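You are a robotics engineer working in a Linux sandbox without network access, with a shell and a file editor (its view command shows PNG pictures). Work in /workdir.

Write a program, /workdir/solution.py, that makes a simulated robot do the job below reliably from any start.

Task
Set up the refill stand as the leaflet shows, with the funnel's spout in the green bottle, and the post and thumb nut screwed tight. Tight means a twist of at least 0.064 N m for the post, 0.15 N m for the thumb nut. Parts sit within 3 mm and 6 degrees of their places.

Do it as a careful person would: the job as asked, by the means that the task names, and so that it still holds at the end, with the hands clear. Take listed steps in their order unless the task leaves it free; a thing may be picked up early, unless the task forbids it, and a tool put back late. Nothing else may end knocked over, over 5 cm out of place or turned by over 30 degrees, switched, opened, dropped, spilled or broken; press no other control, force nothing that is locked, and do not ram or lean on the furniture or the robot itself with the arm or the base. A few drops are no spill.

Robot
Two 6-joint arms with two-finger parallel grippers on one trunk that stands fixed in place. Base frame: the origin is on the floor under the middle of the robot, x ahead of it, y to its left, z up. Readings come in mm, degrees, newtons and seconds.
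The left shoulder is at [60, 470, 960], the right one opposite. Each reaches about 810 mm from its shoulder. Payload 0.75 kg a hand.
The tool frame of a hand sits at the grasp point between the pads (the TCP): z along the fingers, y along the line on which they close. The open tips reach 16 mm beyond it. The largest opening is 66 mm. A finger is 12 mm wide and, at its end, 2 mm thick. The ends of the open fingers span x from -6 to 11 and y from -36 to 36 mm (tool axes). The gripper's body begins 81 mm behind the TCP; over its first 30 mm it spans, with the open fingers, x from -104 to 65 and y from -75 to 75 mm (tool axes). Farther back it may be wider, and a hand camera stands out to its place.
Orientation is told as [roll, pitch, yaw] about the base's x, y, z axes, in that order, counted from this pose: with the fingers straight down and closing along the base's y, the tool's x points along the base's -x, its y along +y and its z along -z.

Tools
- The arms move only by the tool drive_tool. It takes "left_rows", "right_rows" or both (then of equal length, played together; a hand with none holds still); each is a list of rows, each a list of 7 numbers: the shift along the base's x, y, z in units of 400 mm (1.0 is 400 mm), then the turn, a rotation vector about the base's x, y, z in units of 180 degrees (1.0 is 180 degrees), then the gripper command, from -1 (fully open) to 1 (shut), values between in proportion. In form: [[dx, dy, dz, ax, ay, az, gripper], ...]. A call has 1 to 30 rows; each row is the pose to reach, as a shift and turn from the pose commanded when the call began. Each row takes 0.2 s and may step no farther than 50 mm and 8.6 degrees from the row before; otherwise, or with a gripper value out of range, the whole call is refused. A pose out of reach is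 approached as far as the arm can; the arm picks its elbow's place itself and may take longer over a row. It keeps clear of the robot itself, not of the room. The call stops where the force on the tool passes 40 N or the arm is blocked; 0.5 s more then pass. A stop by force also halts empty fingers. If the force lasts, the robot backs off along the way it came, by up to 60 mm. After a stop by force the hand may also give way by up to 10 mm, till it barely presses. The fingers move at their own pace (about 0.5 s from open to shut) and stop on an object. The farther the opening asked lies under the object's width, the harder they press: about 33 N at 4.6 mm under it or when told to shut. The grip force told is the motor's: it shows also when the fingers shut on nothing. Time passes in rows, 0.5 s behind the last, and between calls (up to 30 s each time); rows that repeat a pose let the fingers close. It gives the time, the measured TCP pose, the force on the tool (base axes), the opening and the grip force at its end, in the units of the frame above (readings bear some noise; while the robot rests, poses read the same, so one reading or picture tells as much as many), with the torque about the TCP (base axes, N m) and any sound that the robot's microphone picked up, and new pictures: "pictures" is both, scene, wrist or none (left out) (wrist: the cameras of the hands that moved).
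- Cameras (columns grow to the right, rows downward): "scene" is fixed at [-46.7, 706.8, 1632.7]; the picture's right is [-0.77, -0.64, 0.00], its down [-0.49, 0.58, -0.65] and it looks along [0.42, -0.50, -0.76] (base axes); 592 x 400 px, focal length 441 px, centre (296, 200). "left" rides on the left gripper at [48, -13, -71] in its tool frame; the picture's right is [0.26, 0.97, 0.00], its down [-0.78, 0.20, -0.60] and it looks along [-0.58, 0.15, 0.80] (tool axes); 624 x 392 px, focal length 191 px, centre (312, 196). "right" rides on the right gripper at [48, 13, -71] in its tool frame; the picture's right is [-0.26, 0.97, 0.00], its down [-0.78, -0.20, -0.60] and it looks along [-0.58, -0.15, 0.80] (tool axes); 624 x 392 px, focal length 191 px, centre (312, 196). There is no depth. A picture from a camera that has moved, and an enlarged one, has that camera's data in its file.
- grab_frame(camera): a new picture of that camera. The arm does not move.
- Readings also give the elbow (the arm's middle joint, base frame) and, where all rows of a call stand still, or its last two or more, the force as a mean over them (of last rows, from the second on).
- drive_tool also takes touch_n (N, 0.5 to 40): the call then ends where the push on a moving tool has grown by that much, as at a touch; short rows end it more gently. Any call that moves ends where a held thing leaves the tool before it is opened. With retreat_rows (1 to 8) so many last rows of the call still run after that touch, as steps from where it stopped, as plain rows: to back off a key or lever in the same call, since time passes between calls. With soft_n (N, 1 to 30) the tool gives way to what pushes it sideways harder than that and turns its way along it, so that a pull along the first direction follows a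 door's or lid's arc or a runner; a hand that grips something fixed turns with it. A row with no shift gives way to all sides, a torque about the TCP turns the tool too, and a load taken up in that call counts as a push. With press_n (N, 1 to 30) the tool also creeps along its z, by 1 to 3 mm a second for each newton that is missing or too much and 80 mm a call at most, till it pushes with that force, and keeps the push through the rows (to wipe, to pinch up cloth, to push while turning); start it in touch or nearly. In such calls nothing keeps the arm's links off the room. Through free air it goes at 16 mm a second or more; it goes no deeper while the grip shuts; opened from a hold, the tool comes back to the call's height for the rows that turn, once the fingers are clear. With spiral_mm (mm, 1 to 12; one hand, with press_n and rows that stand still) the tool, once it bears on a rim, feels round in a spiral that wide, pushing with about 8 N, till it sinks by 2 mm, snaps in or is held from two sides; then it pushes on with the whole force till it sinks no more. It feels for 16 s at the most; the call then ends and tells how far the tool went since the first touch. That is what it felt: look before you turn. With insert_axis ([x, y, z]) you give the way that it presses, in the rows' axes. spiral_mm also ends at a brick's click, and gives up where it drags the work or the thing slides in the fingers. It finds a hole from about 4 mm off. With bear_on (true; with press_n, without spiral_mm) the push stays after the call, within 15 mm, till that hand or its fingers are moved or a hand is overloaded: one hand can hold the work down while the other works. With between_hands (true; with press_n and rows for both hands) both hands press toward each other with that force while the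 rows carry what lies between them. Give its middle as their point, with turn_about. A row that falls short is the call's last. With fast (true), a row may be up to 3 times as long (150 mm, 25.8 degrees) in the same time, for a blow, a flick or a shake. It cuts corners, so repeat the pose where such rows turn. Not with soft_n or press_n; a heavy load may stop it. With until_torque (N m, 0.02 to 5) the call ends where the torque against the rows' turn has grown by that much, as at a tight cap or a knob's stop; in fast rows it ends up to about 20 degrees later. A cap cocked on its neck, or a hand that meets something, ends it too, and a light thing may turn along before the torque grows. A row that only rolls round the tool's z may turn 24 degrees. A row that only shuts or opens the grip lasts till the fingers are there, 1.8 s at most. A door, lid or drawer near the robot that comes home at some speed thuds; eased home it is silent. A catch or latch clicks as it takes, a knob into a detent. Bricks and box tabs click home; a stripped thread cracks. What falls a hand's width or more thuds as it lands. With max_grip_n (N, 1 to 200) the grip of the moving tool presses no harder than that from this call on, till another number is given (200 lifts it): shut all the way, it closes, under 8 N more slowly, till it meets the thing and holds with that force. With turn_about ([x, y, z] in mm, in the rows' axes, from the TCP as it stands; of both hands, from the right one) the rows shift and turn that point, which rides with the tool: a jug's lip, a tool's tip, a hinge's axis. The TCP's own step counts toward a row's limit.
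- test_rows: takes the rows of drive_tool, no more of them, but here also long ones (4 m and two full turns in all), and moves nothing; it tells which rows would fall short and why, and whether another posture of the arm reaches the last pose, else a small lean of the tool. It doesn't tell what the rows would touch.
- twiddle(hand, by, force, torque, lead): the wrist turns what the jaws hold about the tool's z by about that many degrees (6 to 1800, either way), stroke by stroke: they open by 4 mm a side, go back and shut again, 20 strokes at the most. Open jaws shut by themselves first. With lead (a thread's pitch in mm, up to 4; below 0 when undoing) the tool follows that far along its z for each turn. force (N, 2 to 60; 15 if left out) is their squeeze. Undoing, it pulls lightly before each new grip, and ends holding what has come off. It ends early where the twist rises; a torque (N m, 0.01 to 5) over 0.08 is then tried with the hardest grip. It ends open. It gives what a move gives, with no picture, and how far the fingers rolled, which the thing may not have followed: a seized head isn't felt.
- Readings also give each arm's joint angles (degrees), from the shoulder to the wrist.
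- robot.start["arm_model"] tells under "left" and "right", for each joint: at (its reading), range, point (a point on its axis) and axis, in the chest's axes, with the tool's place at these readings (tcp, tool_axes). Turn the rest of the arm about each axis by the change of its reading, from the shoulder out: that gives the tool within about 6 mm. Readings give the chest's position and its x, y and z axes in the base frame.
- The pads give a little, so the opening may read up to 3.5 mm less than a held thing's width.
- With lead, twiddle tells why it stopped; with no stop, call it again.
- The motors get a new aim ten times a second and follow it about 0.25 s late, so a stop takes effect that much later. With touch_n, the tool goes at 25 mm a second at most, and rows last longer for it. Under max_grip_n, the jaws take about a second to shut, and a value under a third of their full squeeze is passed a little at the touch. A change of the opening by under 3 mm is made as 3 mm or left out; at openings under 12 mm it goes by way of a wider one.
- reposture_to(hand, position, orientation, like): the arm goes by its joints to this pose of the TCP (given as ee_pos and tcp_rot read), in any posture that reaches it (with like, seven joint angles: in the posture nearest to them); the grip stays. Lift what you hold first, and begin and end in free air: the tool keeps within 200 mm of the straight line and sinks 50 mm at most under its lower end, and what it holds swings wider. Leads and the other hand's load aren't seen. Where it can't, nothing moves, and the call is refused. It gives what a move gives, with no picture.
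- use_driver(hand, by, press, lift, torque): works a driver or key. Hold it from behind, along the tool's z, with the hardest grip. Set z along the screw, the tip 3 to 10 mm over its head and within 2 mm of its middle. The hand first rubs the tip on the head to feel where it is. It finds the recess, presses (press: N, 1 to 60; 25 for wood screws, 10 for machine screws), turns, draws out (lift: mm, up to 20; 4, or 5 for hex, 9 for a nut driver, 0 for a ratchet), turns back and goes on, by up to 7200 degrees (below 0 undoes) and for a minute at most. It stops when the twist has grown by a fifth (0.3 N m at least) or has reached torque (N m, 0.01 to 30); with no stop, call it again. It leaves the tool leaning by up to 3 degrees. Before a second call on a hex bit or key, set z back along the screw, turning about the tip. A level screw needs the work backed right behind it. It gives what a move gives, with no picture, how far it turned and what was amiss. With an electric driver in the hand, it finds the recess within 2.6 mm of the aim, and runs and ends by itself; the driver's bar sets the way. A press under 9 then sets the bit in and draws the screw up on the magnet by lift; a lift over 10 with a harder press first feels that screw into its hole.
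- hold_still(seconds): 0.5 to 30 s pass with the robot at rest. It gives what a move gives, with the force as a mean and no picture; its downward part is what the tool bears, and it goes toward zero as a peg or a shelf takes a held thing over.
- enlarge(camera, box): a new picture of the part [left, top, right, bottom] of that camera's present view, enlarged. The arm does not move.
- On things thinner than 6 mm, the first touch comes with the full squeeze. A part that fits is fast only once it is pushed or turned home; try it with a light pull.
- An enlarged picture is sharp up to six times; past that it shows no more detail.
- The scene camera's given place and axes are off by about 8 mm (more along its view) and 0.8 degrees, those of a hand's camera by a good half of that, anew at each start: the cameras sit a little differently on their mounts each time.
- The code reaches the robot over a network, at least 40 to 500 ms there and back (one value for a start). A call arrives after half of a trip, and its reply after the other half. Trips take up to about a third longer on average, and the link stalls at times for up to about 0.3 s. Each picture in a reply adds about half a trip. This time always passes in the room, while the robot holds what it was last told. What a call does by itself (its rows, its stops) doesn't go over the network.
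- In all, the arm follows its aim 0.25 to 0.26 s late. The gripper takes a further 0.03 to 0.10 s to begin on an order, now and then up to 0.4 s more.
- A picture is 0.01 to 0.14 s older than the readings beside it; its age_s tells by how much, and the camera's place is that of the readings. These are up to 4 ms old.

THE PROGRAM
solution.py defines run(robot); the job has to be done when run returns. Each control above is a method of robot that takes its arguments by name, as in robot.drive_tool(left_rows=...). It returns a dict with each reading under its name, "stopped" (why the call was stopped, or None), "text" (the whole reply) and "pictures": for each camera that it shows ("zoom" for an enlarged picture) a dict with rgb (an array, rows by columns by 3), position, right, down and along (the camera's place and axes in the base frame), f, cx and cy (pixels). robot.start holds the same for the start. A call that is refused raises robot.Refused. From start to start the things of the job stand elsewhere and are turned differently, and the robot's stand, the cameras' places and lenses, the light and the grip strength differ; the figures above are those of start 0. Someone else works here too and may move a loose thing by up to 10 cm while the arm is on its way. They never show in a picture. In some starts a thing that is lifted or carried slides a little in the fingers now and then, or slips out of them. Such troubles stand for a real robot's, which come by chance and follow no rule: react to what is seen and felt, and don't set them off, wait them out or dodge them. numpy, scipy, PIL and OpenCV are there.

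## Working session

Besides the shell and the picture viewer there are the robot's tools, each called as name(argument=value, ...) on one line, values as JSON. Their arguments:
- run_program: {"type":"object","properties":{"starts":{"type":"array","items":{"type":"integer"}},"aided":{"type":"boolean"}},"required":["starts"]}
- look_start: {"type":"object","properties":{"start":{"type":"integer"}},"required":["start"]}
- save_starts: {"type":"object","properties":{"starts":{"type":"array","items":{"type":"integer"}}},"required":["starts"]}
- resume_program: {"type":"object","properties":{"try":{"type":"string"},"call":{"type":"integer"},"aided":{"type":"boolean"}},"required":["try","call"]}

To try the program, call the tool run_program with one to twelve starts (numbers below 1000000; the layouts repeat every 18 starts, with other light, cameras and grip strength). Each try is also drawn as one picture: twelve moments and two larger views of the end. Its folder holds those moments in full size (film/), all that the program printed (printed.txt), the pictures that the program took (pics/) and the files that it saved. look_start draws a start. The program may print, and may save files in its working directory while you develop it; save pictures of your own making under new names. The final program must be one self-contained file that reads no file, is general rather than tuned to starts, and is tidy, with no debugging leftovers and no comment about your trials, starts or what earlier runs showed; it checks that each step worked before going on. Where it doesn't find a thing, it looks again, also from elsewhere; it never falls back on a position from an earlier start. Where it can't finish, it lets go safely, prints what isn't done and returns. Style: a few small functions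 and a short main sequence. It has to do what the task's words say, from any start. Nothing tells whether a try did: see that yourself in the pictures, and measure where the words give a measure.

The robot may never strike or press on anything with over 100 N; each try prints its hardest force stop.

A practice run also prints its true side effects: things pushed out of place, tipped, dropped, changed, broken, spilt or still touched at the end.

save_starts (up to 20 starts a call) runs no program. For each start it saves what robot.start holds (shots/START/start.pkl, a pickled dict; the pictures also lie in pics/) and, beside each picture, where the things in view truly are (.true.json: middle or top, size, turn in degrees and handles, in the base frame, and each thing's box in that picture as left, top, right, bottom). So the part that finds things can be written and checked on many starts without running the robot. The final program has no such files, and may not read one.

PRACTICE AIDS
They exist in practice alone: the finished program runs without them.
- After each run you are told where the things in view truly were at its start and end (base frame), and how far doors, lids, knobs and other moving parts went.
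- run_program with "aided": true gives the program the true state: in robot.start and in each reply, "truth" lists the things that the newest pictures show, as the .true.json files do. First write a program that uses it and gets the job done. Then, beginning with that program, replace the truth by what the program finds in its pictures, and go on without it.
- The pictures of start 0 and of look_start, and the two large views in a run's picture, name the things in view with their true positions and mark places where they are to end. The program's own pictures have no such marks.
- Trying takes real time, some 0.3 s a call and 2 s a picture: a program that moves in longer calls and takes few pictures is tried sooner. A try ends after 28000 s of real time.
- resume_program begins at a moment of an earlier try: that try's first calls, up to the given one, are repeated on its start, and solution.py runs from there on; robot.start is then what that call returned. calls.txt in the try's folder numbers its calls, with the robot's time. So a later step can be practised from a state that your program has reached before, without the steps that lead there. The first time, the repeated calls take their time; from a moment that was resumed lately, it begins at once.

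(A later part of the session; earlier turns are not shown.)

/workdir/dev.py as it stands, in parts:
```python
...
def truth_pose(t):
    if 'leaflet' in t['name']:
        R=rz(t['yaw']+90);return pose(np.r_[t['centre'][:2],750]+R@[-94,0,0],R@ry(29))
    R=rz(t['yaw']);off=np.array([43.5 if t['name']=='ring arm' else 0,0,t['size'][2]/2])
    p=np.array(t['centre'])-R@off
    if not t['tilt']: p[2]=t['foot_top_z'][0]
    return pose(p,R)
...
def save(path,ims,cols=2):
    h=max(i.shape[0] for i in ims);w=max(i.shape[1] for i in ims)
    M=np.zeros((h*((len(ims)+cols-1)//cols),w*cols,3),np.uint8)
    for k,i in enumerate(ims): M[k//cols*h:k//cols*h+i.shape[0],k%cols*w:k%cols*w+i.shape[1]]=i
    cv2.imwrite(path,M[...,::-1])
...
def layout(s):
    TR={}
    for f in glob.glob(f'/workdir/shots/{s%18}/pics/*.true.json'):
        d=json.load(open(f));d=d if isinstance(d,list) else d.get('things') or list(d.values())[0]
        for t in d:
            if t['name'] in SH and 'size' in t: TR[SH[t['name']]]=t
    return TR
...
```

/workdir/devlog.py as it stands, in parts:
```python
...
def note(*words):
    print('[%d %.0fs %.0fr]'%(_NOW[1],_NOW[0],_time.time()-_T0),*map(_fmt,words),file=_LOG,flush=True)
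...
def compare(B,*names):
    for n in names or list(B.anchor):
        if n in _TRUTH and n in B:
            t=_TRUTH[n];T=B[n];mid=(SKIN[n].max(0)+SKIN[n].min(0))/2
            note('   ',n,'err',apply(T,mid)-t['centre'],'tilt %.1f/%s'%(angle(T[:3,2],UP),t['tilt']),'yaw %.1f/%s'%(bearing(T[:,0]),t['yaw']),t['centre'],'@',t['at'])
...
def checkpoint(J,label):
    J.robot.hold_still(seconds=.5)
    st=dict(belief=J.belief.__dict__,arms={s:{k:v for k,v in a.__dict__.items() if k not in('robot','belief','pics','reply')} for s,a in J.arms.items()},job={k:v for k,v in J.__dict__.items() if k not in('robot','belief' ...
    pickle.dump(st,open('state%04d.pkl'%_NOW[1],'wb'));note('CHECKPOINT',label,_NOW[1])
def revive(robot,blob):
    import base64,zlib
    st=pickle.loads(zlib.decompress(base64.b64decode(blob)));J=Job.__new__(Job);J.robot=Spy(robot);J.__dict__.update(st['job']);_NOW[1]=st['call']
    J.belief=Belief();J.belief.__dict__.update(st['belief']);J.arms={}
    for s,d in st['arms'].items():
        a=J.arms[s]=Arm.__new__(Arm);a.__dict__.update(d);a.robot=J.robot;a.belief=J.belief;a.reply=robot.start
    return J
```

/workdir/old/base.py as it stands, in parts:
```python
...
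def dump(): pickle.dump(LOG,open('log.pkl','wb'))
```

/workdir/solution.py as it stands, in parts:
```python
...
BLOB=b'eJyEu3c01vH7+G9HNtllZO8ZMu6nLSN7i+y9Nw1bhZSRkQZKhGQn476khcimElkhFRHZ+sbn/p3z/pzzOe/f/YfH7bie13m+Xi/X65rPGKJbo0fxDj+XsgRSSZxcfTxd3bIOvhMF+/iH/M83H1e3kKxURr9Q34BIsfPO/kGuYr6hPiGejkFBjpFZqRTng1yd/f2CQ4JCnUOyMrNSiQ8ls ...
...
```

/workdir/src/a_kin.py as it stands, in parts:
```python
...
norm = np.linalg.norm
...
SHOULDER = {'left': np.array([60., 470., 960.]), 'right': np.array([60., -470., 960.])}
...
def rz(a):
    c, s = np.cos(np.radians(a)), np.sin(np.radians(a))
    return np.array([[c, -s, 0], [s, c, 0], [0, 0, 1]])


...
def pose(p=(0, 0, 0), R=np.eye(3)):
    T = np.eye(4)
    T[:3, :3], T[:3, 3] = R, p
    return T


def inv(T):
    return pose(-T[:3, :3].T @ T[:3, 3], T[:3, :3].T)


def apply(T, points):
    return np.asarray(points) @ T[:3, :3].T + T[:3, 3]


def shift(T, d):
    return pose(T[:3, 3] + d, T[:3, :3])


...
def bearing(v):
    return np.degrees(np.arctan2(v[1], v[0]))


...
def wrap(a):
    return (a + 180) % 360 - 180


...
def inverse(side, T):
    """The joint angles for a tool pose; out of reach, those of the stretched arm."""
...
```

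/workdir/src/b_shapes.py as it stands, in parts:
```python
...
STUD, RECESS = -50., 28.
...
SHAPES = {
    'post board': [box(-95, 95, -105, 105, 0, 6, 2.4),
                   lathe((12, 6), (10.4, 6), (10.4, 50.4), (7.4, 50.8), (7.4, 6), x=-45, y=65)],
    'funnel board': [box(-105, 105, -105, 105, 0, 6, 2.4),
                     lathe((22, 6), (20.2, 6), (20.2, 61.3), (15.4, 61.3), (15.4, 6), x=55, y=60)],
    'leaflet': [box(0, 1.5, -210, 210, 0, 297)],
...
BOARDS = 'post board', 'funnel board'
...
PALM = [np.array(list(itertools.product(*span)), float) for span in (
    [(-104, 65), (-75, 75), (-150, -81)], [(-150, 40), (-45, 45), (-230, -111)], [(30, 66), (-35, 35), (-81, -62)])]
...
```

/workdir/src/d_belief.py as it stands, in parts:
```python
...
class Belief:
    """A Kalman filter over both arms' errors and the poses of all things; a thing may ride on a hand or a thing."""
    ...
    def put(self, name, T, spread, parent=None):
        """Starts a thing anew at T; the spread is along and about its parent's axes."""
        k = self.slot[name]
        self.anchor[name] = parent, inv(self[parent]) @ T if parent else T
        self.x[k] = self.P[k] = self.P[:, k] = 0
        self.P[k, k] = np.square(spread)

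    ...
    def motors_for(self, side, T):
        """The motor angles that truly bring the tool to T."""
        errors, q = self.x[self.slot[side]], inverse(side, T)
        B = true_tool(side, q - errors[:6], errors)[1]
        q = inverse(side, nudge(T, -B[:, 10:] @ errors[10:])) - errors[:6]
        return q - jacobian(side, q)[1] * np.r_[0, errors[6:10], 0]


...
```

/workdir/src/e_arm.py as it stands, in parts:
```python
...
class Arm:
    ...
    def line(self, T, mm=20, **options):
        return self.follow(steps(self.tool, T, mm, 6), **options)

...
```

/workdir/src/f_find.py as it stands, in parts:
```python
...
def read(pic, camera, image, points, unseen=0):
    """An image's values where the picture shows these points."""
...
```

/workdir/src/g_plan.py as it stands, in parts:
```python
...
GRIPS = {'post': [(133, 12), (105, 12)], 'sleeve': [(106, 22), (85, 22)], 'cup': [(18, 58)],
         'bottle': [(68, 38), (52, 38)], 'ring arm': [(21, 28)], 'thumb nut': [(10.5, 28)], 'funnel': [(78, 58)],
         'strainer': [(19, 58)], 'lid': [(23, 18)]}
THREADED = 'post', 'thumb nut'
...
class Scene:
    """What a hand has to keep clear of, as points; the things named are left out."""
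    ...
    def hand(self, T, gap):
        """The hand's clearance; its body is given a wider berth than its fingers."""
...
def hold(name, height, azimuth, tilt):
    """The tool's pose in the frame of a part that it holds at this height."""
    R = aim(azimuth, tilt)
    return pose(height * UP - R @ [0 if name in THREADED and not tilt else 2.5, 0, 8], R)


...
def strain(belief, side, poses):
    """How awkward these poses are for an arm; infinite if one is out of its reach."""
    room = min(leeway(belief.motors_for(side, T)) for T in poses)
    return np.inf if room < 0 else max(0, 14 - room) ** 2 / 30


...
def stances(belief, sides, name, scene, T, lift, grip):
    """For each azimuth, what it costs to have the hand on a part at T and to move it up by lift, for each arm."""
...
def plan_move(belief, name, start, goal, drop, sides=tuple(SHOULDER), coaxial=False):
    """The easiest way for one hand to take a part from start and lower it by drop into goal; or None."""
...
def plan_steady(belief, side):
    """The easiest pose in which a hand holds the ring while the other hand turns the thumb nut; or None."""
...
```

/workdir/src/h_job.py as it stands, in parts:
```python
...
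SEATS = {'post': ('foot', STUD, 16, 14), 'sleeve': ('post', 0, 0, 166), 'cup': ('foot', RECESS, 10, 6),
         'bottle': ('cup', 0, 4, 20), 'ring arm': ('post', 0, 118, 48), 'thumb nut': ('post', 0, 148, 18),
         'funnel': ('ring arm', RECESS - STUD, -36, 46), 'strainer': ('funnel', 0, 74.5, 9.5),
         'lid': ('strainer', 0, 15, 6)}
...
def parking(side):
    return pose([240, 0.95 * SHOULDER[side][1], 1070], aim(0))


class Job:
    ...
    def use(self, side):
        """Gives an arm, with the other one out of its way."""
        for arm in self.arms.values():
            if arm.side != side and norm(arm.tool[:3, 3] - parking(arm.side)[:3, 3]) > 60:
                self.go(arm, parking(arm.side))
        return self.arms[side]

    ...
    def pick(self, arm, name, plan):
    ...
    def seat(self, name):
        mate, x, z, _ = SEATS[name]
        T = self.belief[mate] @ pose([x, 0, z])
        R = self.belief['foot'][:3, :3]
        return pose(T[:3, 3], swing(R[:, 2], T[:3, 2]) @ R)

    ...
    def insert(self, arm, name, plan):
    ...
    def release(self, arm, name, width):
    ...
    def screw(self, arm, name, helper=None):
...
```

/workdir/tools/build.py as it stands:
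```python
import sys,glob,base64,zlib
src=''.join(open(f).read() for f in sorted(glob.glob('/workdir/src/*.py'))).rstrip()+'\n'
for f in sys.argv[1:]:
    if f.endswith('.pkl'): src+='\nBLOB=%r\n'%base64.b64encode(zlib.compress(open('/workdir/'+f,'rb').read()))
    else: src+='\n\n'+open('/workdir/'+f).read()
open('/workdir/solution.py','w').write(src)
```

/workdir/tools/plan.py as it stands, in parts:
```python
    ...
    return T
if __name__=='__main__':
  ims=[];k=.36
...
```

resume_program(try="018_start3", call=346, aided=true)

```text
start 3: the program ran to its end; ended at 462 s after 18 calls; force stops 0; side effects: none; picture: runs/019_start3/film.png
truly, at the start (base frame, mm): stand foot middle [296.0, -90.0, 765.0], turned 168.0 degrees; spacer sleeve middle [363.0, -364.0, 815.0], turned -84.0 degrees; ring arm middle [285.0, -246.0, 771.0], turned 82.0 degrees; bottle cup middle [247.0, 281.0, 767.0], turned -167.0 degrees; refill bottle middle [326.0, 208.0, 802.0], turned -74.0 degrees; funnel middle [362.0, 78.0, 798.0], turned -116.0 degrees; strainer middle [267.0, 83.0, 766.0], turned 137.0 degrees; funnel lid middle [241.0, 194.0, 770.0], turned 82.0 degrees; post middle [352.0, -265.0, 839.0], turned -84.0 degrees; thumb nut middle [272.0, -406.0, 763.0], turned 124.0 degrees; funnel board middle [280.0, 171.0, 781.0], turned -84.0 degrees; refill stand leaflet middle [583.0, 141.0, 883.0], turned -85.0 degrees; post board middle [292.0, -317.0, 775.0], turned -84.0 degrees; crumpled wet wipe middle [544.0, -226.0, 762.0], its own corners [[478.0, -187.0, 778.0], [510.0, -263.0, 753.0], [580.0, -280.0, 770.0], [569.0, -183.0, 753.0]], 54% lying open; fresh wet wipe middle [589.0, -341.0, 760.0], its own corners [[514.0,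 -323.0, 760.0], [514.0, -360.0, 760.0], [664.0, -360.0, 760.0], [664.0, -322.0, 760.0]], 65% lying open; pack of wet wipes middle [590.0, -342.0, 759.0]
truly, at the end (base frame, mm): stand foot middle [297.0, -93.0, 765.0], turned 166.0 degrees; spacer sleeve middle [345.0, -105.0, 825.0], turned 138.0 degrees; ring arm middle [304.0, -94.0, 898.0], turned 165.0 degrees; bottle cup middle [270.0, -87.0, 772.0], turned -26.0 degrees; refill bottle middle [270.0, -87.0, 810.0], turned -120.0 degrees; funnel middle [362.0, 78.0, 798.0], turned -116.0 degrees; strainer middle [267.0, 83.0, 766.0], turned 137.0 degrees; funnel lid middle [241.0, 194.0, 770.0], turned 82.0 degrees; post middle [346.0, -105.0, 849.0], turned -149.0 degrees; thumb nut middle [346.0, -105.0, 928.0], turned -140.0 degrees; funnel board middle [280.0, 171.0, 781.0], turned -84.0 degrees; post board middle [292.0, -317.0, 775.0], turned -84.0 degrees; refill stand leaflet middle [583.0, 141.0, 883.0], turned -85.0 degrees; crumpled wet wipe middle [544.0, -226.0, 762.0], its own corners [[478.0, -187.0, 778.0], [510.0, -263.0, 753.0], [580.0, -280.0, 770.0], [569.0, -183.0, 753.0]], 54% lying open; plastic basket middle [623.0, -294.0, 788.0], turned -90.0 degrees; folded wet wipe middle [658.0, -220.0, 755.0], its own corners [[625.0, -182.0, 753.0], [624.0, -182.0, 753.0], [625.0, -183.0, 754.0], [626.0, -183.0, 754.0]], 27% lying open
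truly, parts that move: elbow rub flip lid turns from 0 (shut) to 150 (open) degrees: -0 at the start, -0 to -0 on the way, -0 at the end; night lotion flip lid turns from 0 (shut) to 150 (open) degrees: -0 at the start, -0 to -0 on the way, -0 at the end
```

```bash
cd /workdir && cat > t8.py <<'E'
from dev import *
out=pickle.load(open('runs/019_start3/hand.pkl','rb'));ims=[]
BOX=[[(-45,30),(-75,75),(-135,-81)],[(-120,0),(-28,28),(-150,-93)],[(30,66),(-35,35),(-90,-62)],[(-35,35),(-35,35),(-230,-135)]]
for T,gap,q,pics in out:
    rgb,f,c,C=pics[1];im=np.clip((rgb/255.)**.55*255,0,255).astype(np.uint8);im=cv2.resize(im,None,fx=1.5,fy=1.5,interpolation=cv2.INTER_CUBIC)
    for b,col in zip(BOX,((255,0,0),(0,255,0),(0,255,255),(255,255,0))):
        P=np.array(list(itertools.product(*b)),float);L=apply(inv(C)@T,P);uv=(c+f*L[:,:2]/L[:,2:])*1.5
        for i in range(8):
            for j in range(i):
                if (P[i]!=P[j]).sum()==1: cv2.line(im,tuple(uv[i].astype(int).tolist()),tuple(uv[j].astype(int).tolist()),col,1)
    ims.append(im[:,120:-120])
save('v/a.png',ims,2)
E
python3 t8.py
```

```text
(no output)
```

View /workdir/v/a.png

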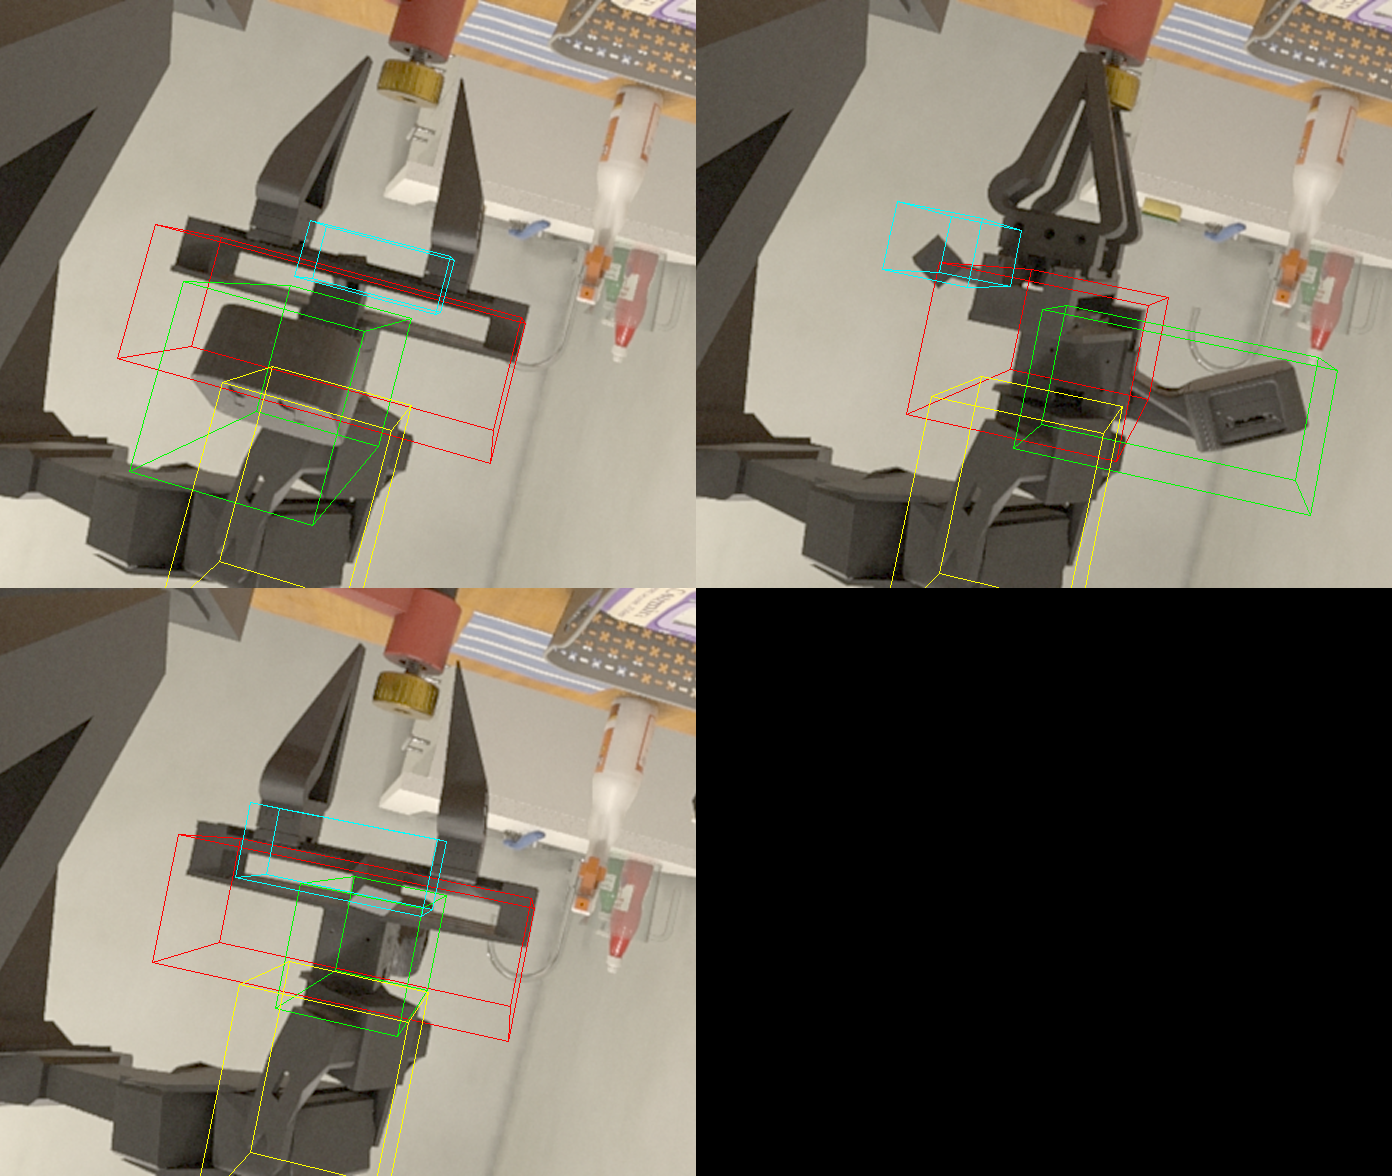

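```bash
cd /workdir && cat > tools/sub.py <<'E'
def sub(f,a,b,n=1):
    f=f if '/' in f or f.endswith('.py') else [g for g in __import__('glob').glob('/workdir/src/%s*'%f)][0]
    s=open(f).read();assert a in s,(f,a);open(f,'w').write(s.replace(a,b,n))
E
python3 - <<'E'
from tools.sub import sub
sub('b',"""    [(-104, 65), (-75, 75), (-150, -81)], [(-150, 40), (-45, 45), (-230, -111)], [(30, 66), (-35, 35), (-81, -62)])]""",
"""    [(-24, 34), (-76, 76), (-101, -78)], [(-115, 0), (-25, 25), (-140, -93)], [(30, 66), (-26, 26), (-90, -63)],
    [(-40, 40), (-40, 40), (-230, -95)])]""")
sub('g',"(25, 150), (42, 184), (62, 196), (75, 228), (128, 247), (157, 277), (157, 400)","(25, 150), (42, 184), (62, 196), (66, 230), (82, 244), (117, 259), (117, 312), (55, 315),\n                       (55, 400)")
sub('g',"""    for tilt in (45, 60, 75, 90):
        costs = stances(belief, [side], 'ring arm', scene, ring, 0, (5, 46, tilt))[0]
        options += [(cost + abs(wrap(15 * k - 180)) / 15, 15 * k, tilt) for k, cost in enumerate(costs)]""",
"""    for tilt in (-45, -55, -65, 75, 90):
        costs = stances(belief, [side], 'ring arm', scene, ring, 0, (5, 46, tilt))[0]
        options += [(cost + 3 * abs(np.sin(np.radians(15 * k))), 15 * k, tilt) for k, cost in enumerate(costs)]""")
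E
cat > t7.py <<'E'
from dev import *
import dev;dev.note=print
st=pickle.load(open('runs/018_start3/state0346.pkl','rb'));B=Belief();B.__dict__.update(st['belief'])
t=time.time();T=plan_steady(B,'left');print(T,time.time()-t, B.motors_for('left',T))
E
python3 t7.py
cat > exp.py <<'E'
def step(J,name):
    B=J.belief
    plan=plan_move(B,name,B[name],J.seat(name),SEATS[name][3],coaxial=name in THREADED);note(name,plan)
    a=J.use(plan.side)
    J.pick(a,name,plan);compare(B,name)
    J.insert(a,name,plan);compare(B,name,'foot')
    if name in THREADED: checkpoint(J,name+' on');J.screw(a,name)
    J.release(a,name,plan.grip[1]);compare(B,name,'foot');checkpoint(J,name)
def run(robot):
    J=revive(robot,BLOB);B=J.belief;a=J.arms['right']
    J.screw(a,'thumb nut',J.arms['left']);J.release(a,'thumb nut',28);checkpoint(J,'nut')
    for name in list(SEATS)[6:]: step(J,name)
E
python3 tools/build.py devlog.py runs/018_start3/state0346.pkl exp.py
```

```text
steady 6.536068961835928 345 -55
[[  0.47  -0.48   0.74 261.06]
 [ -0.27  -0.88  -0.4  -76.99]
 [  0.84  -0.01  -0.55 890.77]
 [  0.     0.     0.     1.  ]] 0.26488685607910156 [-82.4   35.22  88.22  72.88  43.75  67.73]
```

resume_program(try="018_start3", call=346, aided=true)

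```text
start 3: the program crashed; ended at 791 s after 274 calls; force stops 0; side effects: none; picture: runs/020_start3/film.png
truly, at the start (base frame, mm): stand foot middle [296.0, -90.0, 765.0], turned 168.0 degrees; spacer sleeve middle [363.0, -364.0, 815.0], turned -84.0 degrees; ring arm middle [285.0, -246.0, 771.0], turned 82.0 degrees; bottle cup middle [247.0, 281.0, 767.0], turned -167.0 degrees; refill bottle middle [326.0, 208.0, 802.0], turned -74.0 degrees; funnel middle [362.0, 78.0, 798.0], turned -116.0 degrees; strainer middle [267.0, 83.0, 766.0], turned 137.0 degrees; funnel lid middle [241.0, 194.0, 770.0], turned 82.0 degrees; post middle [352.0, -265.0, 839.0], turned -84.0 degrees; thumb nut middle [272.0, -406.0, 763.0], turned 124.0 degrees; funnel board middle [280.0, 171.0, 781.0], turned -84.0 degrees; refill stand leaflet middle [583.0, 141.0, 883.0], turned -85.0 degrees; post board middle [292.0, -317.0, 775.0], turned -84.0 degrees; crumpled wet wipe middle [544.0, -226.0, 762.0], its own corners [[478.0, -187.0, 778.0], [510.0, -263.0, 753.0], [580.0, -280.0, 770.0], [569.0, -183.0, 753.0]], 54% lying open; fresh wet wipe middle [589.0, -341.0, 760.0], its own corners [[514.0, -323.0, 760.0], [514.0, -360.0, 760.0], [664.0, -360.0, 760.0], [664.0, -322.0, 760.0]], 65% lying open; pack of wet wipes middle [590.0, -342.0, 759.0]
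truly, at the end (base frame, mm): stand foot middle [299.0, -106.0, 765.0], turned 158.0 degrees; spacer sleeve middle [346.0, -124.0, 825.0], turned 130.0 degrees; ring arm middle [305.0, -108.0, 899.0], turned 159.0 degrees; bottle cup middle [273.0, -96.0, 772.0], turned -34.0 degrees; refill bottle middle [273.0, -97.0, 810.0], turned -127.0 degrees; funnel middle [273.0, -96.0, 886.0], turned -138.0 degrees; strainer middle [273.0, -96.0, 928.0], turned 86.0 degrees; funnel lid middle [242.0, 126.0, 770.0], turned 76.0 degrees; post middle [346.0, -124.0, 849.0], turned -157.0 degrees; thumb nut middle [346.0, -124.0, 921.0], turned 172.0 degrees; funnel board middle [280.0, 171.0, 781.0], turned -84.0 degrees; refill stand leaflet middle [583.0, 141.0, 883.0], turned -85.0 degrees; post board middle [292.0, -317.0, 775.0], turned -84.0 degrees
truly, parts that move: elbow rub flip lid turns from 0 (shut) to 150 (open) degrees: -0 at the start, -0 to -0 on the way, -0 at the end
Traceback (most recent call last):
  File "solution.py", line 1308, in run
    for name in list(SEATS)[6:]: step(J,name)
                                 ~~~~^^^^^^^^
  File "solution.py", line 1301, in step
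    J.pick(a,name,plan);compare(B,name)
    ~~~~~~^^^^^^^^^^^^^
  File "solution.py", line 1093, in pick
    self.see(arm, name)
    ~~~~~~~~^^^^^^^^^^^
  File "solution.py", line 1085, in see
    raise Trouble('the %s is not where it was' % name)
<run_path>.Trouble: the lid is not where it was
```

```bash
cd /workdir && grep -v "look " runs/020_start3/log.txt | sed -e 's/tilt [0-9.]*\//t/' -e 's/ @ [0-9]*//' | cut -c1-175 | grep -v "thumb nut err" | head -120
```

```text
[347 444s 5r] steady 6.54 345 -55
[356 463s 43r] settled 0.55 [-0.01  0.08  1.37 -0.24 -0.07  0.15]
[361 467s 52r] settled 0.64 [-0.01 -0.22  1.49 -0.25 -0.16  0.28]
[363 471s 58r] ring held tool [261.01 -77.38 888.86] gap 44.10 F [-0.9, 4.7, 0.8] M [-0.01, -0.08, 0.07] grip 6.30
[368 474s 66r] ring miss -0.79 [-0.35 -0.58  7.95]
[371 476s 70r] part at [-0.36 -0.22  8.46]
[374 480s 77r] 0.40
[378 487s 91r] stroke True 147.16 tool [ 344.82 -104.47  940.33] gap 26.40 F [0.3, -1.1, 2.0] M [-0.11, -0.4, 0.0] grip 33.50
[378 487s 91r]     ring arm err [-3.95  6.48  1.27] t2 yaw 166.2/164.0 [305.0, -96.0, 898.0]
[378 487s 91r]     foot err [-2.59  7.58 -0.74] t0 yaw 166.8/164.0 [298.0, -96.0, 765.0]
[383 493s 102r] ring miss -1.79 [-0.38 -0.24  8.43]
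[385 495s 106r] 0.39
[388 497s 109r] part at [-0.32 -0.26  7.27]
[392 502s 116r] 1.10
[396 508s 129r] stroke True 147.04 tool [ 345.14 -109.64  938.02] gap 26.60 F [0.0, -0.9, 2.1] M [-0.15, -0.26, 0.03] grip 32.80
[396 508s 129r]     ring arm err [-3.77  8.27  0.61] t1 yaw 163.6/162.0 [306.0, -101.0, 899.0]
[396 508s 129r]     foot err [-2.48  8.11 -1.65] t1 yaw 164.8/161.0 [299.0, -100.0, 766.0]
[401 514s 140r] ring miss 0.07 [-0.31 -0.26  7.23]
[404 516s 143r] part at [-0.26 -0.21  6.02]
[406 519s 147r] 0.52
[410 524s 157r] stroke True 146.87 tool [ 344.5  -115.75  937.91] gap 26.60 F [1.2, 1.4, 0.9] M [-0.04, -0.47, 0.03] grip 33.00
[410 524s 157r]     ring arm err [-2.67  6.65  1.35] t1 yaw 162.3/159.0 [305.0, -105.0, 899.0]
[410 524s 157r]     foot err [-1.99  7.67 -0.5 ] t0 yaw 162.3/160.0 [299.0, -104.0, 765.0]
[415 530s 166r] ring miss -1.10 [-0.26 -0.21  5.98]
[418 534s 171r] 0.53
[421 535s 174r] part at [-0.2  -0.21  4.94]
[423 538s 177r] 0.46
[427 545s 189r] stroke True 147.31 tool [ 344.51 -117.81  937.09] gap 26.60 F [-1.5, -1.4, 3.5] M [-0.03, -0.22, 0.02] grip 33.10
[427 545s 189r]     ring arm err [-2.39  5.5   1.3 ] t1 yaw 159.8/159.0 [305.0, -107.0, 899.0]
[427 545s 189r]     foot err [-1.73  5.3  -0.28] t0 yaw 160.4/159.0 [299.0, -105.0, 765.0]
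[432 551s 199r] ring miss 0.55 [-0.2  -0.21  4.91]
[435 553s 203r] part at [-0.16 -0.18  3.95]
[439 558s 210r] 0.83
[443 565s 224r] stroke True 147.47 tool [ 344.21 -118.65  936.89] gap 26.60 F [-0.7, -1.3, 4.8] M [-0.05, -0.2, 0.03] grip 32.90
[443 565s 224r]     ring arm err [-2.71  3.86  2.16] t2 yaw 160.3/160.0 [305.0, -107.0, 898.0]
[443 565s 224r]     foot err [-1.66  4.45 -0.19] t0 yaw 159.9/159.0 [299.0, -105.0, 765.0]
[448 571s 237r] ring miss 0.57 [-0.16 -0.18  3.93]
[451 573s 241r] part at [-0.12 -0.17  2.89]
[455 578s 249r] 1.32
[459 584s 260r] stroke True 147.26 tool [ 344.18 -118.61  938.41] gap 26.40 F [1.2, 1.6, 0.9] M [0.01, -0.28, 0.04] grip 33.20
[459 584s 260r]     ring arm err [-2.65  4.25  1.87] t1 yaw 160.1/159.0 [305.0, -108.0, 898.0]
[459 584s 260r]     foot err [-1.53  4.83 -0.1 ] t0 yaw 159.6/159.0 [299.0, -106.0, 765.0]
[464 590s 271r] ring miss 0.64 [-0.11 -0.16  1.28]
[467 592s 275r] part at [-0.02 -0.11  1.54]
[471 598s 283r] 1.24
[475 605s 299r] stroke True 147.11 tool [ 344.55 -118.8   934.39] gap 26.60 F [-0.5, -1.4, 7.4] M [-0.1, -0.09, 0.05] grip 32.90
[475 605s 299r]     ring arm err [-2.28  4.77  0.97] t0 yaw 159.9/159.0 [305.0, -109.0, 899.0]
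[475 605s 299r]     foot err [-1.15  4.35 -0.07] t0 yaw 159.4/159.0 [299.0, -106.0, 765.0]
[480 611s 310r] ring miss 1.35 [-0.01 -0.11  0.57]
[483 615s 316r] 0.99
[486 616s 319r] part at [-0.03 -0.11  0.55]
[490 621s 326r] 1.05
[493 625s 336r] STOPPED drive_tool stopped in row 5 (right hand): the torque grew by the amount asked; the commanded pose is now the measured one
[494 625s 336r] stroke False -62.42 tool [ 343.13 -118.75  934.86] gap 26.20 F [2.2, 1.3, 5.0] M [-0.18, 0.02, -0.16] grip 32.90
[494 625s 336r]     ring arm err [-2.4   3.41  1.72] t0 yaw 160.3/159.0 [305.0, -108.0, 899.0]
[494 625s 336r]     foot err [-1.18  4.39 -0.1 ] t0 yaw 159.3/158.0 [299.0, -106.0, 765.0]
[499 628s 346r] ring miss 0.69 [-0.03 -0.11  0.32]
[502 630s 351r] part at [ 0.04 -0.09  0.11]
[506 636s 360r] 1.03
[510 639s 369r] tighten -28.21 tool [ 342.75 -120.03  933.53] gap 26.20 F [-0.2, 0.2, 0.5] M [-0.05, 0.13, 0.18] grip 33.40
[510 639s 369r]     ring arm err [-2.4   3.9   1.75] t0 yaw 159.9/159.0 [305.0, -108.0, 899.0]
[510 639s 369r]     foot err [-1.25  4.51  0.02] t0 yaw 159.3/158.0 [299.0, -106.0, 765.0]
[512 640s 373r] tighten -22.31 tool [ 342.66 -120.04  933.53] gap 26.20 F [-0.7, -0.1, 0.1] M [0.04, 0.11, 0.21] grip 33.00
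[512 640s 373r]     ring arm err [-2.4   3.9   1.75] t0 yaw 159.9/159.0 [305.0, -108.0, 899.0]
[512 640s 373r]     foot err [-1.25  4.51  0.02] t0 yaw 159.3/158.0 [299.0, -106.0, 765.0]
[514 641s 377r] tighten -16.47 tool [ 342.56 -119.94  933.53] gap 26.20 F [-0.6, -0.6, -0.1] M [0.01, 0.08, 0.23] grip 32.60
[514 641s 377r]     ring arm err [-2.4   3.9   1.75] t0 yaw 159.9/159.0 [305.0, -108.0, 899.0]
[514 641s 377r]     foot err [-1.25  4.51  0.02] t0 yaw 159.3/158.0 [299.0, -106.0, 765.0]
[516 642s 381r] tighten -10.81 tool [ 342.47 -119.95  933.54] gap 26.20 F [-0.8, -0.5, -0.3] M [0.09, 0.13, 0.28] grip 33.10
[516 642s 381r]     ring arm err [-2.4   3.9   1.75] t0 yaw 159.9/159.0 [305.0, -108.0, 899.0]
[516 642s 381r]     foot err [-1.25  4.51  0.02] t0 yaw 159.3/158.0 [299.0, -106.0, 765.0]
[522 647s 389r] ring miss 0.85 [ 0.05 -0.08  0.12]
[529 665s 400r] released thumb nut [0.11 0.02 0.98] 1.38
[530 667s 401r] CHECKPOINT nut 530
[530 667s 404r] funnel Plan(cost=np.float64(16.58736562890333), side='left', grip=(78, 58, 20), pick=np.int64(300), place=np.int64(120))
[537 681s 413r] settled 0.84 [-0.41 -0.6   1.06 -0.06 -0.04  0.09]
[541 684s 415r] settled 0.86 [-0.61 -0.6   0.24  0.26  0.27  0.14]
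[543 687s 417r] gripped funnel 56.50 [31.29 -0.59 81.08]
[547 690s 421r] in hand [31.03 -1.43 80.44] [-0.35  0.02 -0.94] 56.50
[547 690s 421r]     funnel err [-5.04  6.01  1.95] t1 yaw 3.5/-116.0 [365.0, 77.0, 861.0]
[555 700s 432r] before [-3.84 -2.26 44.19]
[559 705s 436r] lined up 0.45 [ 0.3   0.3  49.36] 0.61
[560 706s 437r] down to 39 [-2.05  1.23 44.75] tool [270.91 -95.91 980.17] gap 56.50 F [1.8, -7.2, 0.7] M [0.13, 0.02, 0.0] grip 19.40
[561 708s 439r] down to 11 [-1.76  0.72 14.45] tool [270.82 -94.99 949.88] gap 56.50 F [3.2, -6.8, 0.2] M [0.12, 0.0, 0.0] grip 19.50
[562 710s 441r] down to -3 [-1.14  1.63  2.82] tool [269.82 -94.88 938.24] gap 56.50 F [-0.1, -3.4, 2.0] M [0.21, 0.07, -0.03] grip 19.00
[565 711s 444r] seen [-0.42 -0.02  2.78] 0.94
[565 711s 444r]     funnel err [-2.28  3.59  0.91] t1 yaw -21.2/-140.0 [273.0, -97.0, 893.0]
[565 711s 444r]     foot err [-0.77  3.74 -0.37] t0 yaw 159.5/158.0 [299.0, -106.0, 765.0]
[570 716s 449r] released funnel [ 0.45 -0.28 -3.54] 0.54
[570 716s 449r]     funnel err [-2.46  3.09  1.58] t0 yaw -21.2/-140.0 [273.0, -96.0, 886.0]
[570 716s 449r]     foot err [-0.72  3.76 -0.39] t0 yaw 159.5/158.0 [299.0, -106.0, 765.0]
[571 718s 450r] CHECKPOINT funnel 571
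[571 718s 452r] strainer Plan(cost=np.float64(16.46528068544525), side='right', grip=(19, 58, 10), pick=np.int64(75), place=np.int64(225))
[581 737s 463r] settled 0.46 [ 0.08 -0.01  1.13 -0.11  0.41 -0.47]
[587 742s 467r] settled 1.14 [ 1.04  0.01  1.15 -0.27 -0.15  0.18]
[589 745s 469r] gripped strainer 56.70 [ 4.26 -1.3  25.01]
[593 748s 473r] in hand [ 4.33 -0.09 25.28] [-0.17  0.   -0.98] 56.70
[593 748s 473r]     strainer err [-3.55  4.41 -0.64] t1 yaw 1.5/137.0 [267.0, 80.0, 792.0]
[601 759s 485r] before [-0.16 -1.29 13.05]
[602 761s 486r] lined up 0.46 [-0.28  0.35 12.77] 0.31
[603 762s 488r] down to 2.50 [-0.27 -1.54  1.66] tool [270.86 -92.39 946.66] gap 56.70 F [-0.3, -0.1, 0.8] M [-0.08, 0.09, -0.03] grip 18.10
[604 763s 490r] down to -3 [-0.96 -2.03  0.54] tool [271.57 -92.26 945.54] gap 56.90 F [-2.5, -3.3, 14.1] M [-0.55, 0.04, -0.07] grip 17.80
[607 764s 494r] seen [-0.66 -1.55  0.48] 0.66
[607 764s 494r]     strainer err [-2.66  2.63  1.33] t1 yaw -50.8/84.0 [274.0, -95.0, 929.0]
[607 764s 494r]     foot err [-0.95  3.74 -0.19] t0 yaw 159.4/158.0 [299.0, -106.0, 765.0]
[612 769s 500r] released strainer [-0.01 -0.04 -0.76] 0.30
[612 769s 500r]     strainer err [-2.79  2.47  1.05] t0 yaw -50.8/86.0 [273.0, -96.0, 928.0]
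[612 769s 500r]     foot err [-0.98  3.68 -0.17] t0 yaw 159.4/158.0 [299.0, -106.0, 765.0]
[613 771s 501r] CHECKPOINT strainer 613
[613 771s 503r] lid Plan(cost=np.float64(16.619826936890956), side='left', grip=(23, 18, 20), pick=np.int64(180), place=np.int64(105))
```

```bash
cd /workdir
python3 - <<'E'
from tools.sub import sub
sub('h',"RECESS - STUD, -36, 46), 'strainer': ('funnel', 0, 74.5, 9.5)","RECESS - STUD, -39.7, 50), 'strainer': ('funnel', 0, 73.7, 10)")
E
cat >> dev.py <<'E'
def ideal(s,parts=True):
    B=Belief();TR=layout(s)
    for n,t in TR.items():
        if n in BOARDS+('leaflet',) or parts: B.put(n,truth_pose(t),[1]*6)
    for side in SHOULDER: B.motors[side]=inverse(side,parking(side))
    return B
def seat_of(B,name):
    mate,x,z,_=SEATS[name];return B[mate]@pose([x,0,z])
E
cat > t9.py <<'E'
from dev import *
from multiprocessing import Pool
def one(a):
    x,y,yaw=a
    B=ideal(3,False);B.put('foot',pose([x,y,750],rz(yaw))@pose([-STUD,0,0]),[1]*6);out={}
    for b in BOARDS+('leaflet',): B.put(b,shift(B[b],[100*(b=='leaflet'),0,0]),[1]*6)
    for n in SEATS:
        G=seat_of(B,n);B.put(n,G,[1]*6)
        if n in('post','thumb nut'):
            out[n]=[min(strain(B,s,[G@hold(n,GRIPS[n][0][0]+d,az,0) for d in(0,30)]) for az in range(0,360,45)) for s in('left','right')]
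        if n=='thumb nut': out['steady']=[plan_steady(B,s) is not None for s in('right','left')]
        if n in('cup','bottle','strainer','sleeve'):
            sc=Scene(B);side='right' if n=='sleeve' else 'left';best=np.inf
            for tilt in (0,15,30,-15,-30,45):
                if best>abs(tilt)/12+8: best=min(best,abs(tilt)/12+stances(B,[side],n,sc,G,SEATS[n][3]+15,GRIPS[n][0]+(tilt,)).min())
            out[n]=best
    return a,out
if __name__=='__main__':
    A=list(itertools.product((250,300,350,400),(-130,-90,-50,-10,30),range(0,360,30)))
    R=dict(Pool(2).map(one,A));pickle.dump(R,open('map.pkl','wb'))
    for x in (250,300,350,400):
        for y in (-130,-90,-50,-10,30):
            row=[]
            for yaw in range(0,360,30):
                o=R[x,y,yaw];s=''
                s+='' if min(o['post'])<np.inf else 'P'
                s+=''.join(c for c,a,b in zip('lr',o['thumb nut'],o['steady']) if a<np.inf and b) or 'N'
                s+=''.join(n[:2].upper() for n in('cup','bottle','strainer','sleeve') if o[n]==np.inf)
                row.append('%-9s'%s)
            print('%3d %4d'%(x,y),*row)
E
time OMP_NUM_THREADS=1 OPENBLAS_NUM_THREADS=1 python3 t9.py; python3 - <<'E'
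from dev import *
for s in range(18):
    B=ideal(s);f=B['foot'];st=apply(f,[STUD,0,0]);pb,fb=B['post board'],B['funnel board']
    print(s,'stud',st[:2].round(),'yaw',round(bearing(f[:,0])),'dR',round(norm((st-SHOULDER['right'])[:2])),'dL',round(norm((st-SHOULDER['left'])[:2])),'pb',pb[:2,3].round(),round(bearing(pb[:,0])),'fb',fb[:2,3].round(),'leaf',B['leaflet'][:2,3].round() if 'leaflet' in B else None)
E
```

```text
250 -130 r         r         r         r         r         rCU       rCU       rCU       NCUBO     NCUBO     NCUBO     NCUBO    
250  -90 r         r         r         r         r         rCU       rCU       rCU       NCU       NCUBO     NCUBO     N        
250  -50 lr        lr        r         r         lr        lrCU      lrCU      lrCU      lrCU      lCUBO     lCUBO     l        
250  -10 lr        r         r         r         lr        lrCU      lrCU      lrCU      lr        l         lBO       l        
250   30 lr        r         r         r         lr        lrCU      lrCU      lrCU      lr        l         l         lr       
300 -130 N         r         r         r         r         r         rCU       rCU       NCUBO     NCUBO     NCUBOST   NCUBO    
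300  -90 r         r         r         r         r         r         r         rCU       NCU       NCUBO     NCUBO     NCUBO    
300  -50 r         r         r         r         r         r         r         r         NCU       NCUBO     NCUBO     N        
300  -10 lr        r         r         r         lr        lr        lr        lr        l         lCU       lCUBO     l        
300   30 lr        r         r         r         r         lr        lr        lr        lr        l         l         l        
350 -130 NCUBO     r         r         r         r         r         r         NCU       NCUBO     NCUBOST   NCUBOST   NCUBOST  
350  -90 N         r         r         r         r         r         r         rCU       NCU       NCUBO     NCUBO     NCUBO    
350  -50 r         r         r         r         r         r         r         r         N         NCUBO     NCUBO     NCUBO    
350  -10 r         r         r         r         lr        lr        lr        lr        l         l         lCUBO     lCU      
350   30 N         N         N         N         N         l         l         l         l         l         lCUBO     l        
400 -130 NCUBOST   r         r         r         r         r         r         r         NCUBOST   NCUBOST   NCUBOST   NCUBOST  
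400  -90 NCU       r         r         r         r         r         r         r         NCU       NCUBO     NCUBOST   NCUBOST  
400  -50 N         r         r         r         r         r         r         r         N         NCUBO     NCUBO     NCUBO    
400  -10 PN        PN        PN        PN        PN        PN        PN        PN        PN        PNCU      PNCUBO    PNCUBO   
400   30 N         N         N         N         l         l         l         l         l         l         lCUBO     lCUBO    
real	2m27.347s
user	4m47.463s
sys	0m0.534s
Traceback (most recent call last):
  File "<stdin>", line 3, in <module>
  File "/workdir/src/d_belief.py", line 34, in __getitem__
    return self.locate(name)[0]
           ~~~~~~~~~~~^^^^^^
  File "/workdir/src/d_belief.py", line 45, in locate
    parent, local = self.anchor[name]
                    ~~~~~~~~~~~^^^^^^
KeyError: 'funnel board'
```

```bash
cd /workdir && python3 - <<'E'
from dev import *
for s in range(18):
    T=layout(s);f=truth_pose(T['foot']);st=apply(f,[STUD,0,0])
    g=lambda n:(T[n]['centre'][:2],T[n]['yaw']) if n in T else None
    print(s,'stud',st[:2].round(),'yaw',round(bearing(f[:,0]))%360,'dR',round(norm((st-SHOULDER['right'])[:2])),'dL',round(norm((st-SHOULDER['left'])[:2])),'pb',g('post board'),'fb',g('funnel board'),[n for n in SHAPES if n not in T])
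E
cat tools/plan.py | head -40; ls v
```

```text
0 stud [435. -49.] yaw 326 dR 563 dL 640 pb ([458.0, -330.0], -101.0) fb None ['funnel board', 'leaflet']
1 stud [ 530. -100.] yaw 158 dR 599 dL 739 pb ([461.0, -324.0], -99.0) fb ([437.0, 155.0], -91.0) []
2 stud [442. -19.] yaw 180 dR 591 dL 621 pb ([413.0, -223.0], -87.0) fb ([377.0, 273.0], -93.0) []
3 stud [ 345. -100.] yaw 168 dR 467 dL 638 pb ([292.0, -317.0], -84.0) fb ([280.0, 171.0], -84.0) []
4 stud [ 424. -117.] yaw 41 dR 507 dL 691 pb ([435.0, -307.0], -90.0) fb ([404.0, 189.0], -90.0) ['leaflet']
5 stud [ 405. -206.] yaw 98 dR 435 dL 758 pb ([366.0, -384.0], -94.0) fb ([354.0, 76.0], -91.0) []
6 stud [ 365. -101.] yaw 91 dR 479 dL 647 pb ([348.0, -299.0], -81.0) fb ([323.0, 177.0], -93.0) []
7 stud [448. -64.] yaw 31 dR 562 dL 660 pb ([492.0, -274.0], -89.0) fb ([485.0, 231.0], -86.0) ['leaflet']
8 stud [ 395. -160.] yaw 131 dR 456 dL 713 pb ([340.0, -379.0], -79.0) fb ([327.0, 149.0], -80.0) []
9 stud [396. -16.] yaw 23 dR 565 dL 590 pb ([410.0, -220.0], -80.0) fb ([385.0, 223.0], -96.0) []
10 stud [295. -34.] yaw 15 dR 495 dL 556 pb ([353.0, -280.0], -87.0) fb ([313.0, 267.0], -94.0) []
11 stud [ 437. -125.] yaw 153 dR 511 dL 704 pb ([343.0, -385.0], -89.0) fb ([320.0, 126.0], -85.0) []
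12 stud [480. -86.] yaw 202 dR 569 dL 697 pb ([426.0, -338.0], -102.0) fb ([425.0, 175.0], -85.0) []
13 stud [460. -89.] yaw 290 dR 552 dL 687 pb ([441.0, -354.0], -85.0) fb ([452.0, 121.0], -89.0) []
14 stud [425. -22.] yaw 271 dR 578 dL 613 pb ([337.0, -338.0], -94.0) fb ([347.0, 162.0], -74.0) []
15 stud [342.  24.] yaw 19 dR 568 dL 528 pb ([348.0, -228.0], -82.0) fb ([359.0, 264.0], -98.0) []
16 stud [330. -84.] yaw 17 dR 471 dL 616 pb ([352.0, -279.0], -89.0) fb ([350.0, 175.0], -90.0) []
17 stud [390.   6.] yaw 337 dR 579 dL 570 pb ([392.0, -247.0], -99.0) fb ([382.0, 225.0], -88.0) []
import sys;sys.path.insert(0,'/workdir')
from dev import *
def truth(s):
    T={}
    for f in glob.glob(f'/workdir/shots/{s}/pics/*.true.json'):
        for t in json.load(open(f))['things']: T[t['name']]=t
    return T
if __name__=='__main__':
  ims=[];k=.36
  col={'foot':(0,110,110),'post':(0,0,0),'sleeve':(90,90,90),'arm':(220,40,40),'nut':(200,150,0),'cup':(240,200,0),'bottle':(0,180,0),'funnel':(255,0,255),'strainer':(40,80,255),'lid':(30,30,30)}
  for s in range(18):
    im=np.full((int(560*k),int(1100*k),3),255,np.uint8);px=lambda p:np.round(np.c_[(550-p[:,1])*k,(740-p[:,0])*k]*16).astype(np.int32)
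    a=np.linspace(0,2*np.pi,80);ring=np.c_[np.cos(a),np.sin(a)]
    for sd in SHOULDER.values(): cv2.polylines(im,[px(sd[:2]+560*ring)],True,(200,200,255),1,cv2.LINE_AA,4)
    for n,t in truth(s).items():
        if 'size' not in t: continue
        c=np.array(t['centre'][:2]);R=rz(t['yaw'])[:2,:2];h=np.array(t['size'][:2])/2;m=SH.get(n)
        P=c+(ring*h if m in('post','sleeve','nut','cup','bottle','funnel','strainer','lid') else np.array([[1,1],[1,-1],[-1,-1],[-1,1]])*h)@R.T
        cv2.polylines(im,[px(P)],True,col.get(m,(150,150,150)),2 if t['tilt']>40 else 1,cv2.LINE_AA,4)
        if m=='foot': cv2.fillPoly(im,[px(c+R@[-50,0]+ring*6)],(0,0,0),cv2.LINE_AA,4)
        if m=='funnel board': cv2.polylines(im,[px(c+R@[55,65]+ring*19)],True,(150,150,150),1,cv2.LINE_AA,4)
    cv2.putText(im,str(s),(3,15),0,.5,(0,0,0));cv2.rectangle(im,(0,0),im.shape[1::-1],(0,0,0));ims.append(im)
  save('v/a.png',ims,3)
a.png
b.png
```

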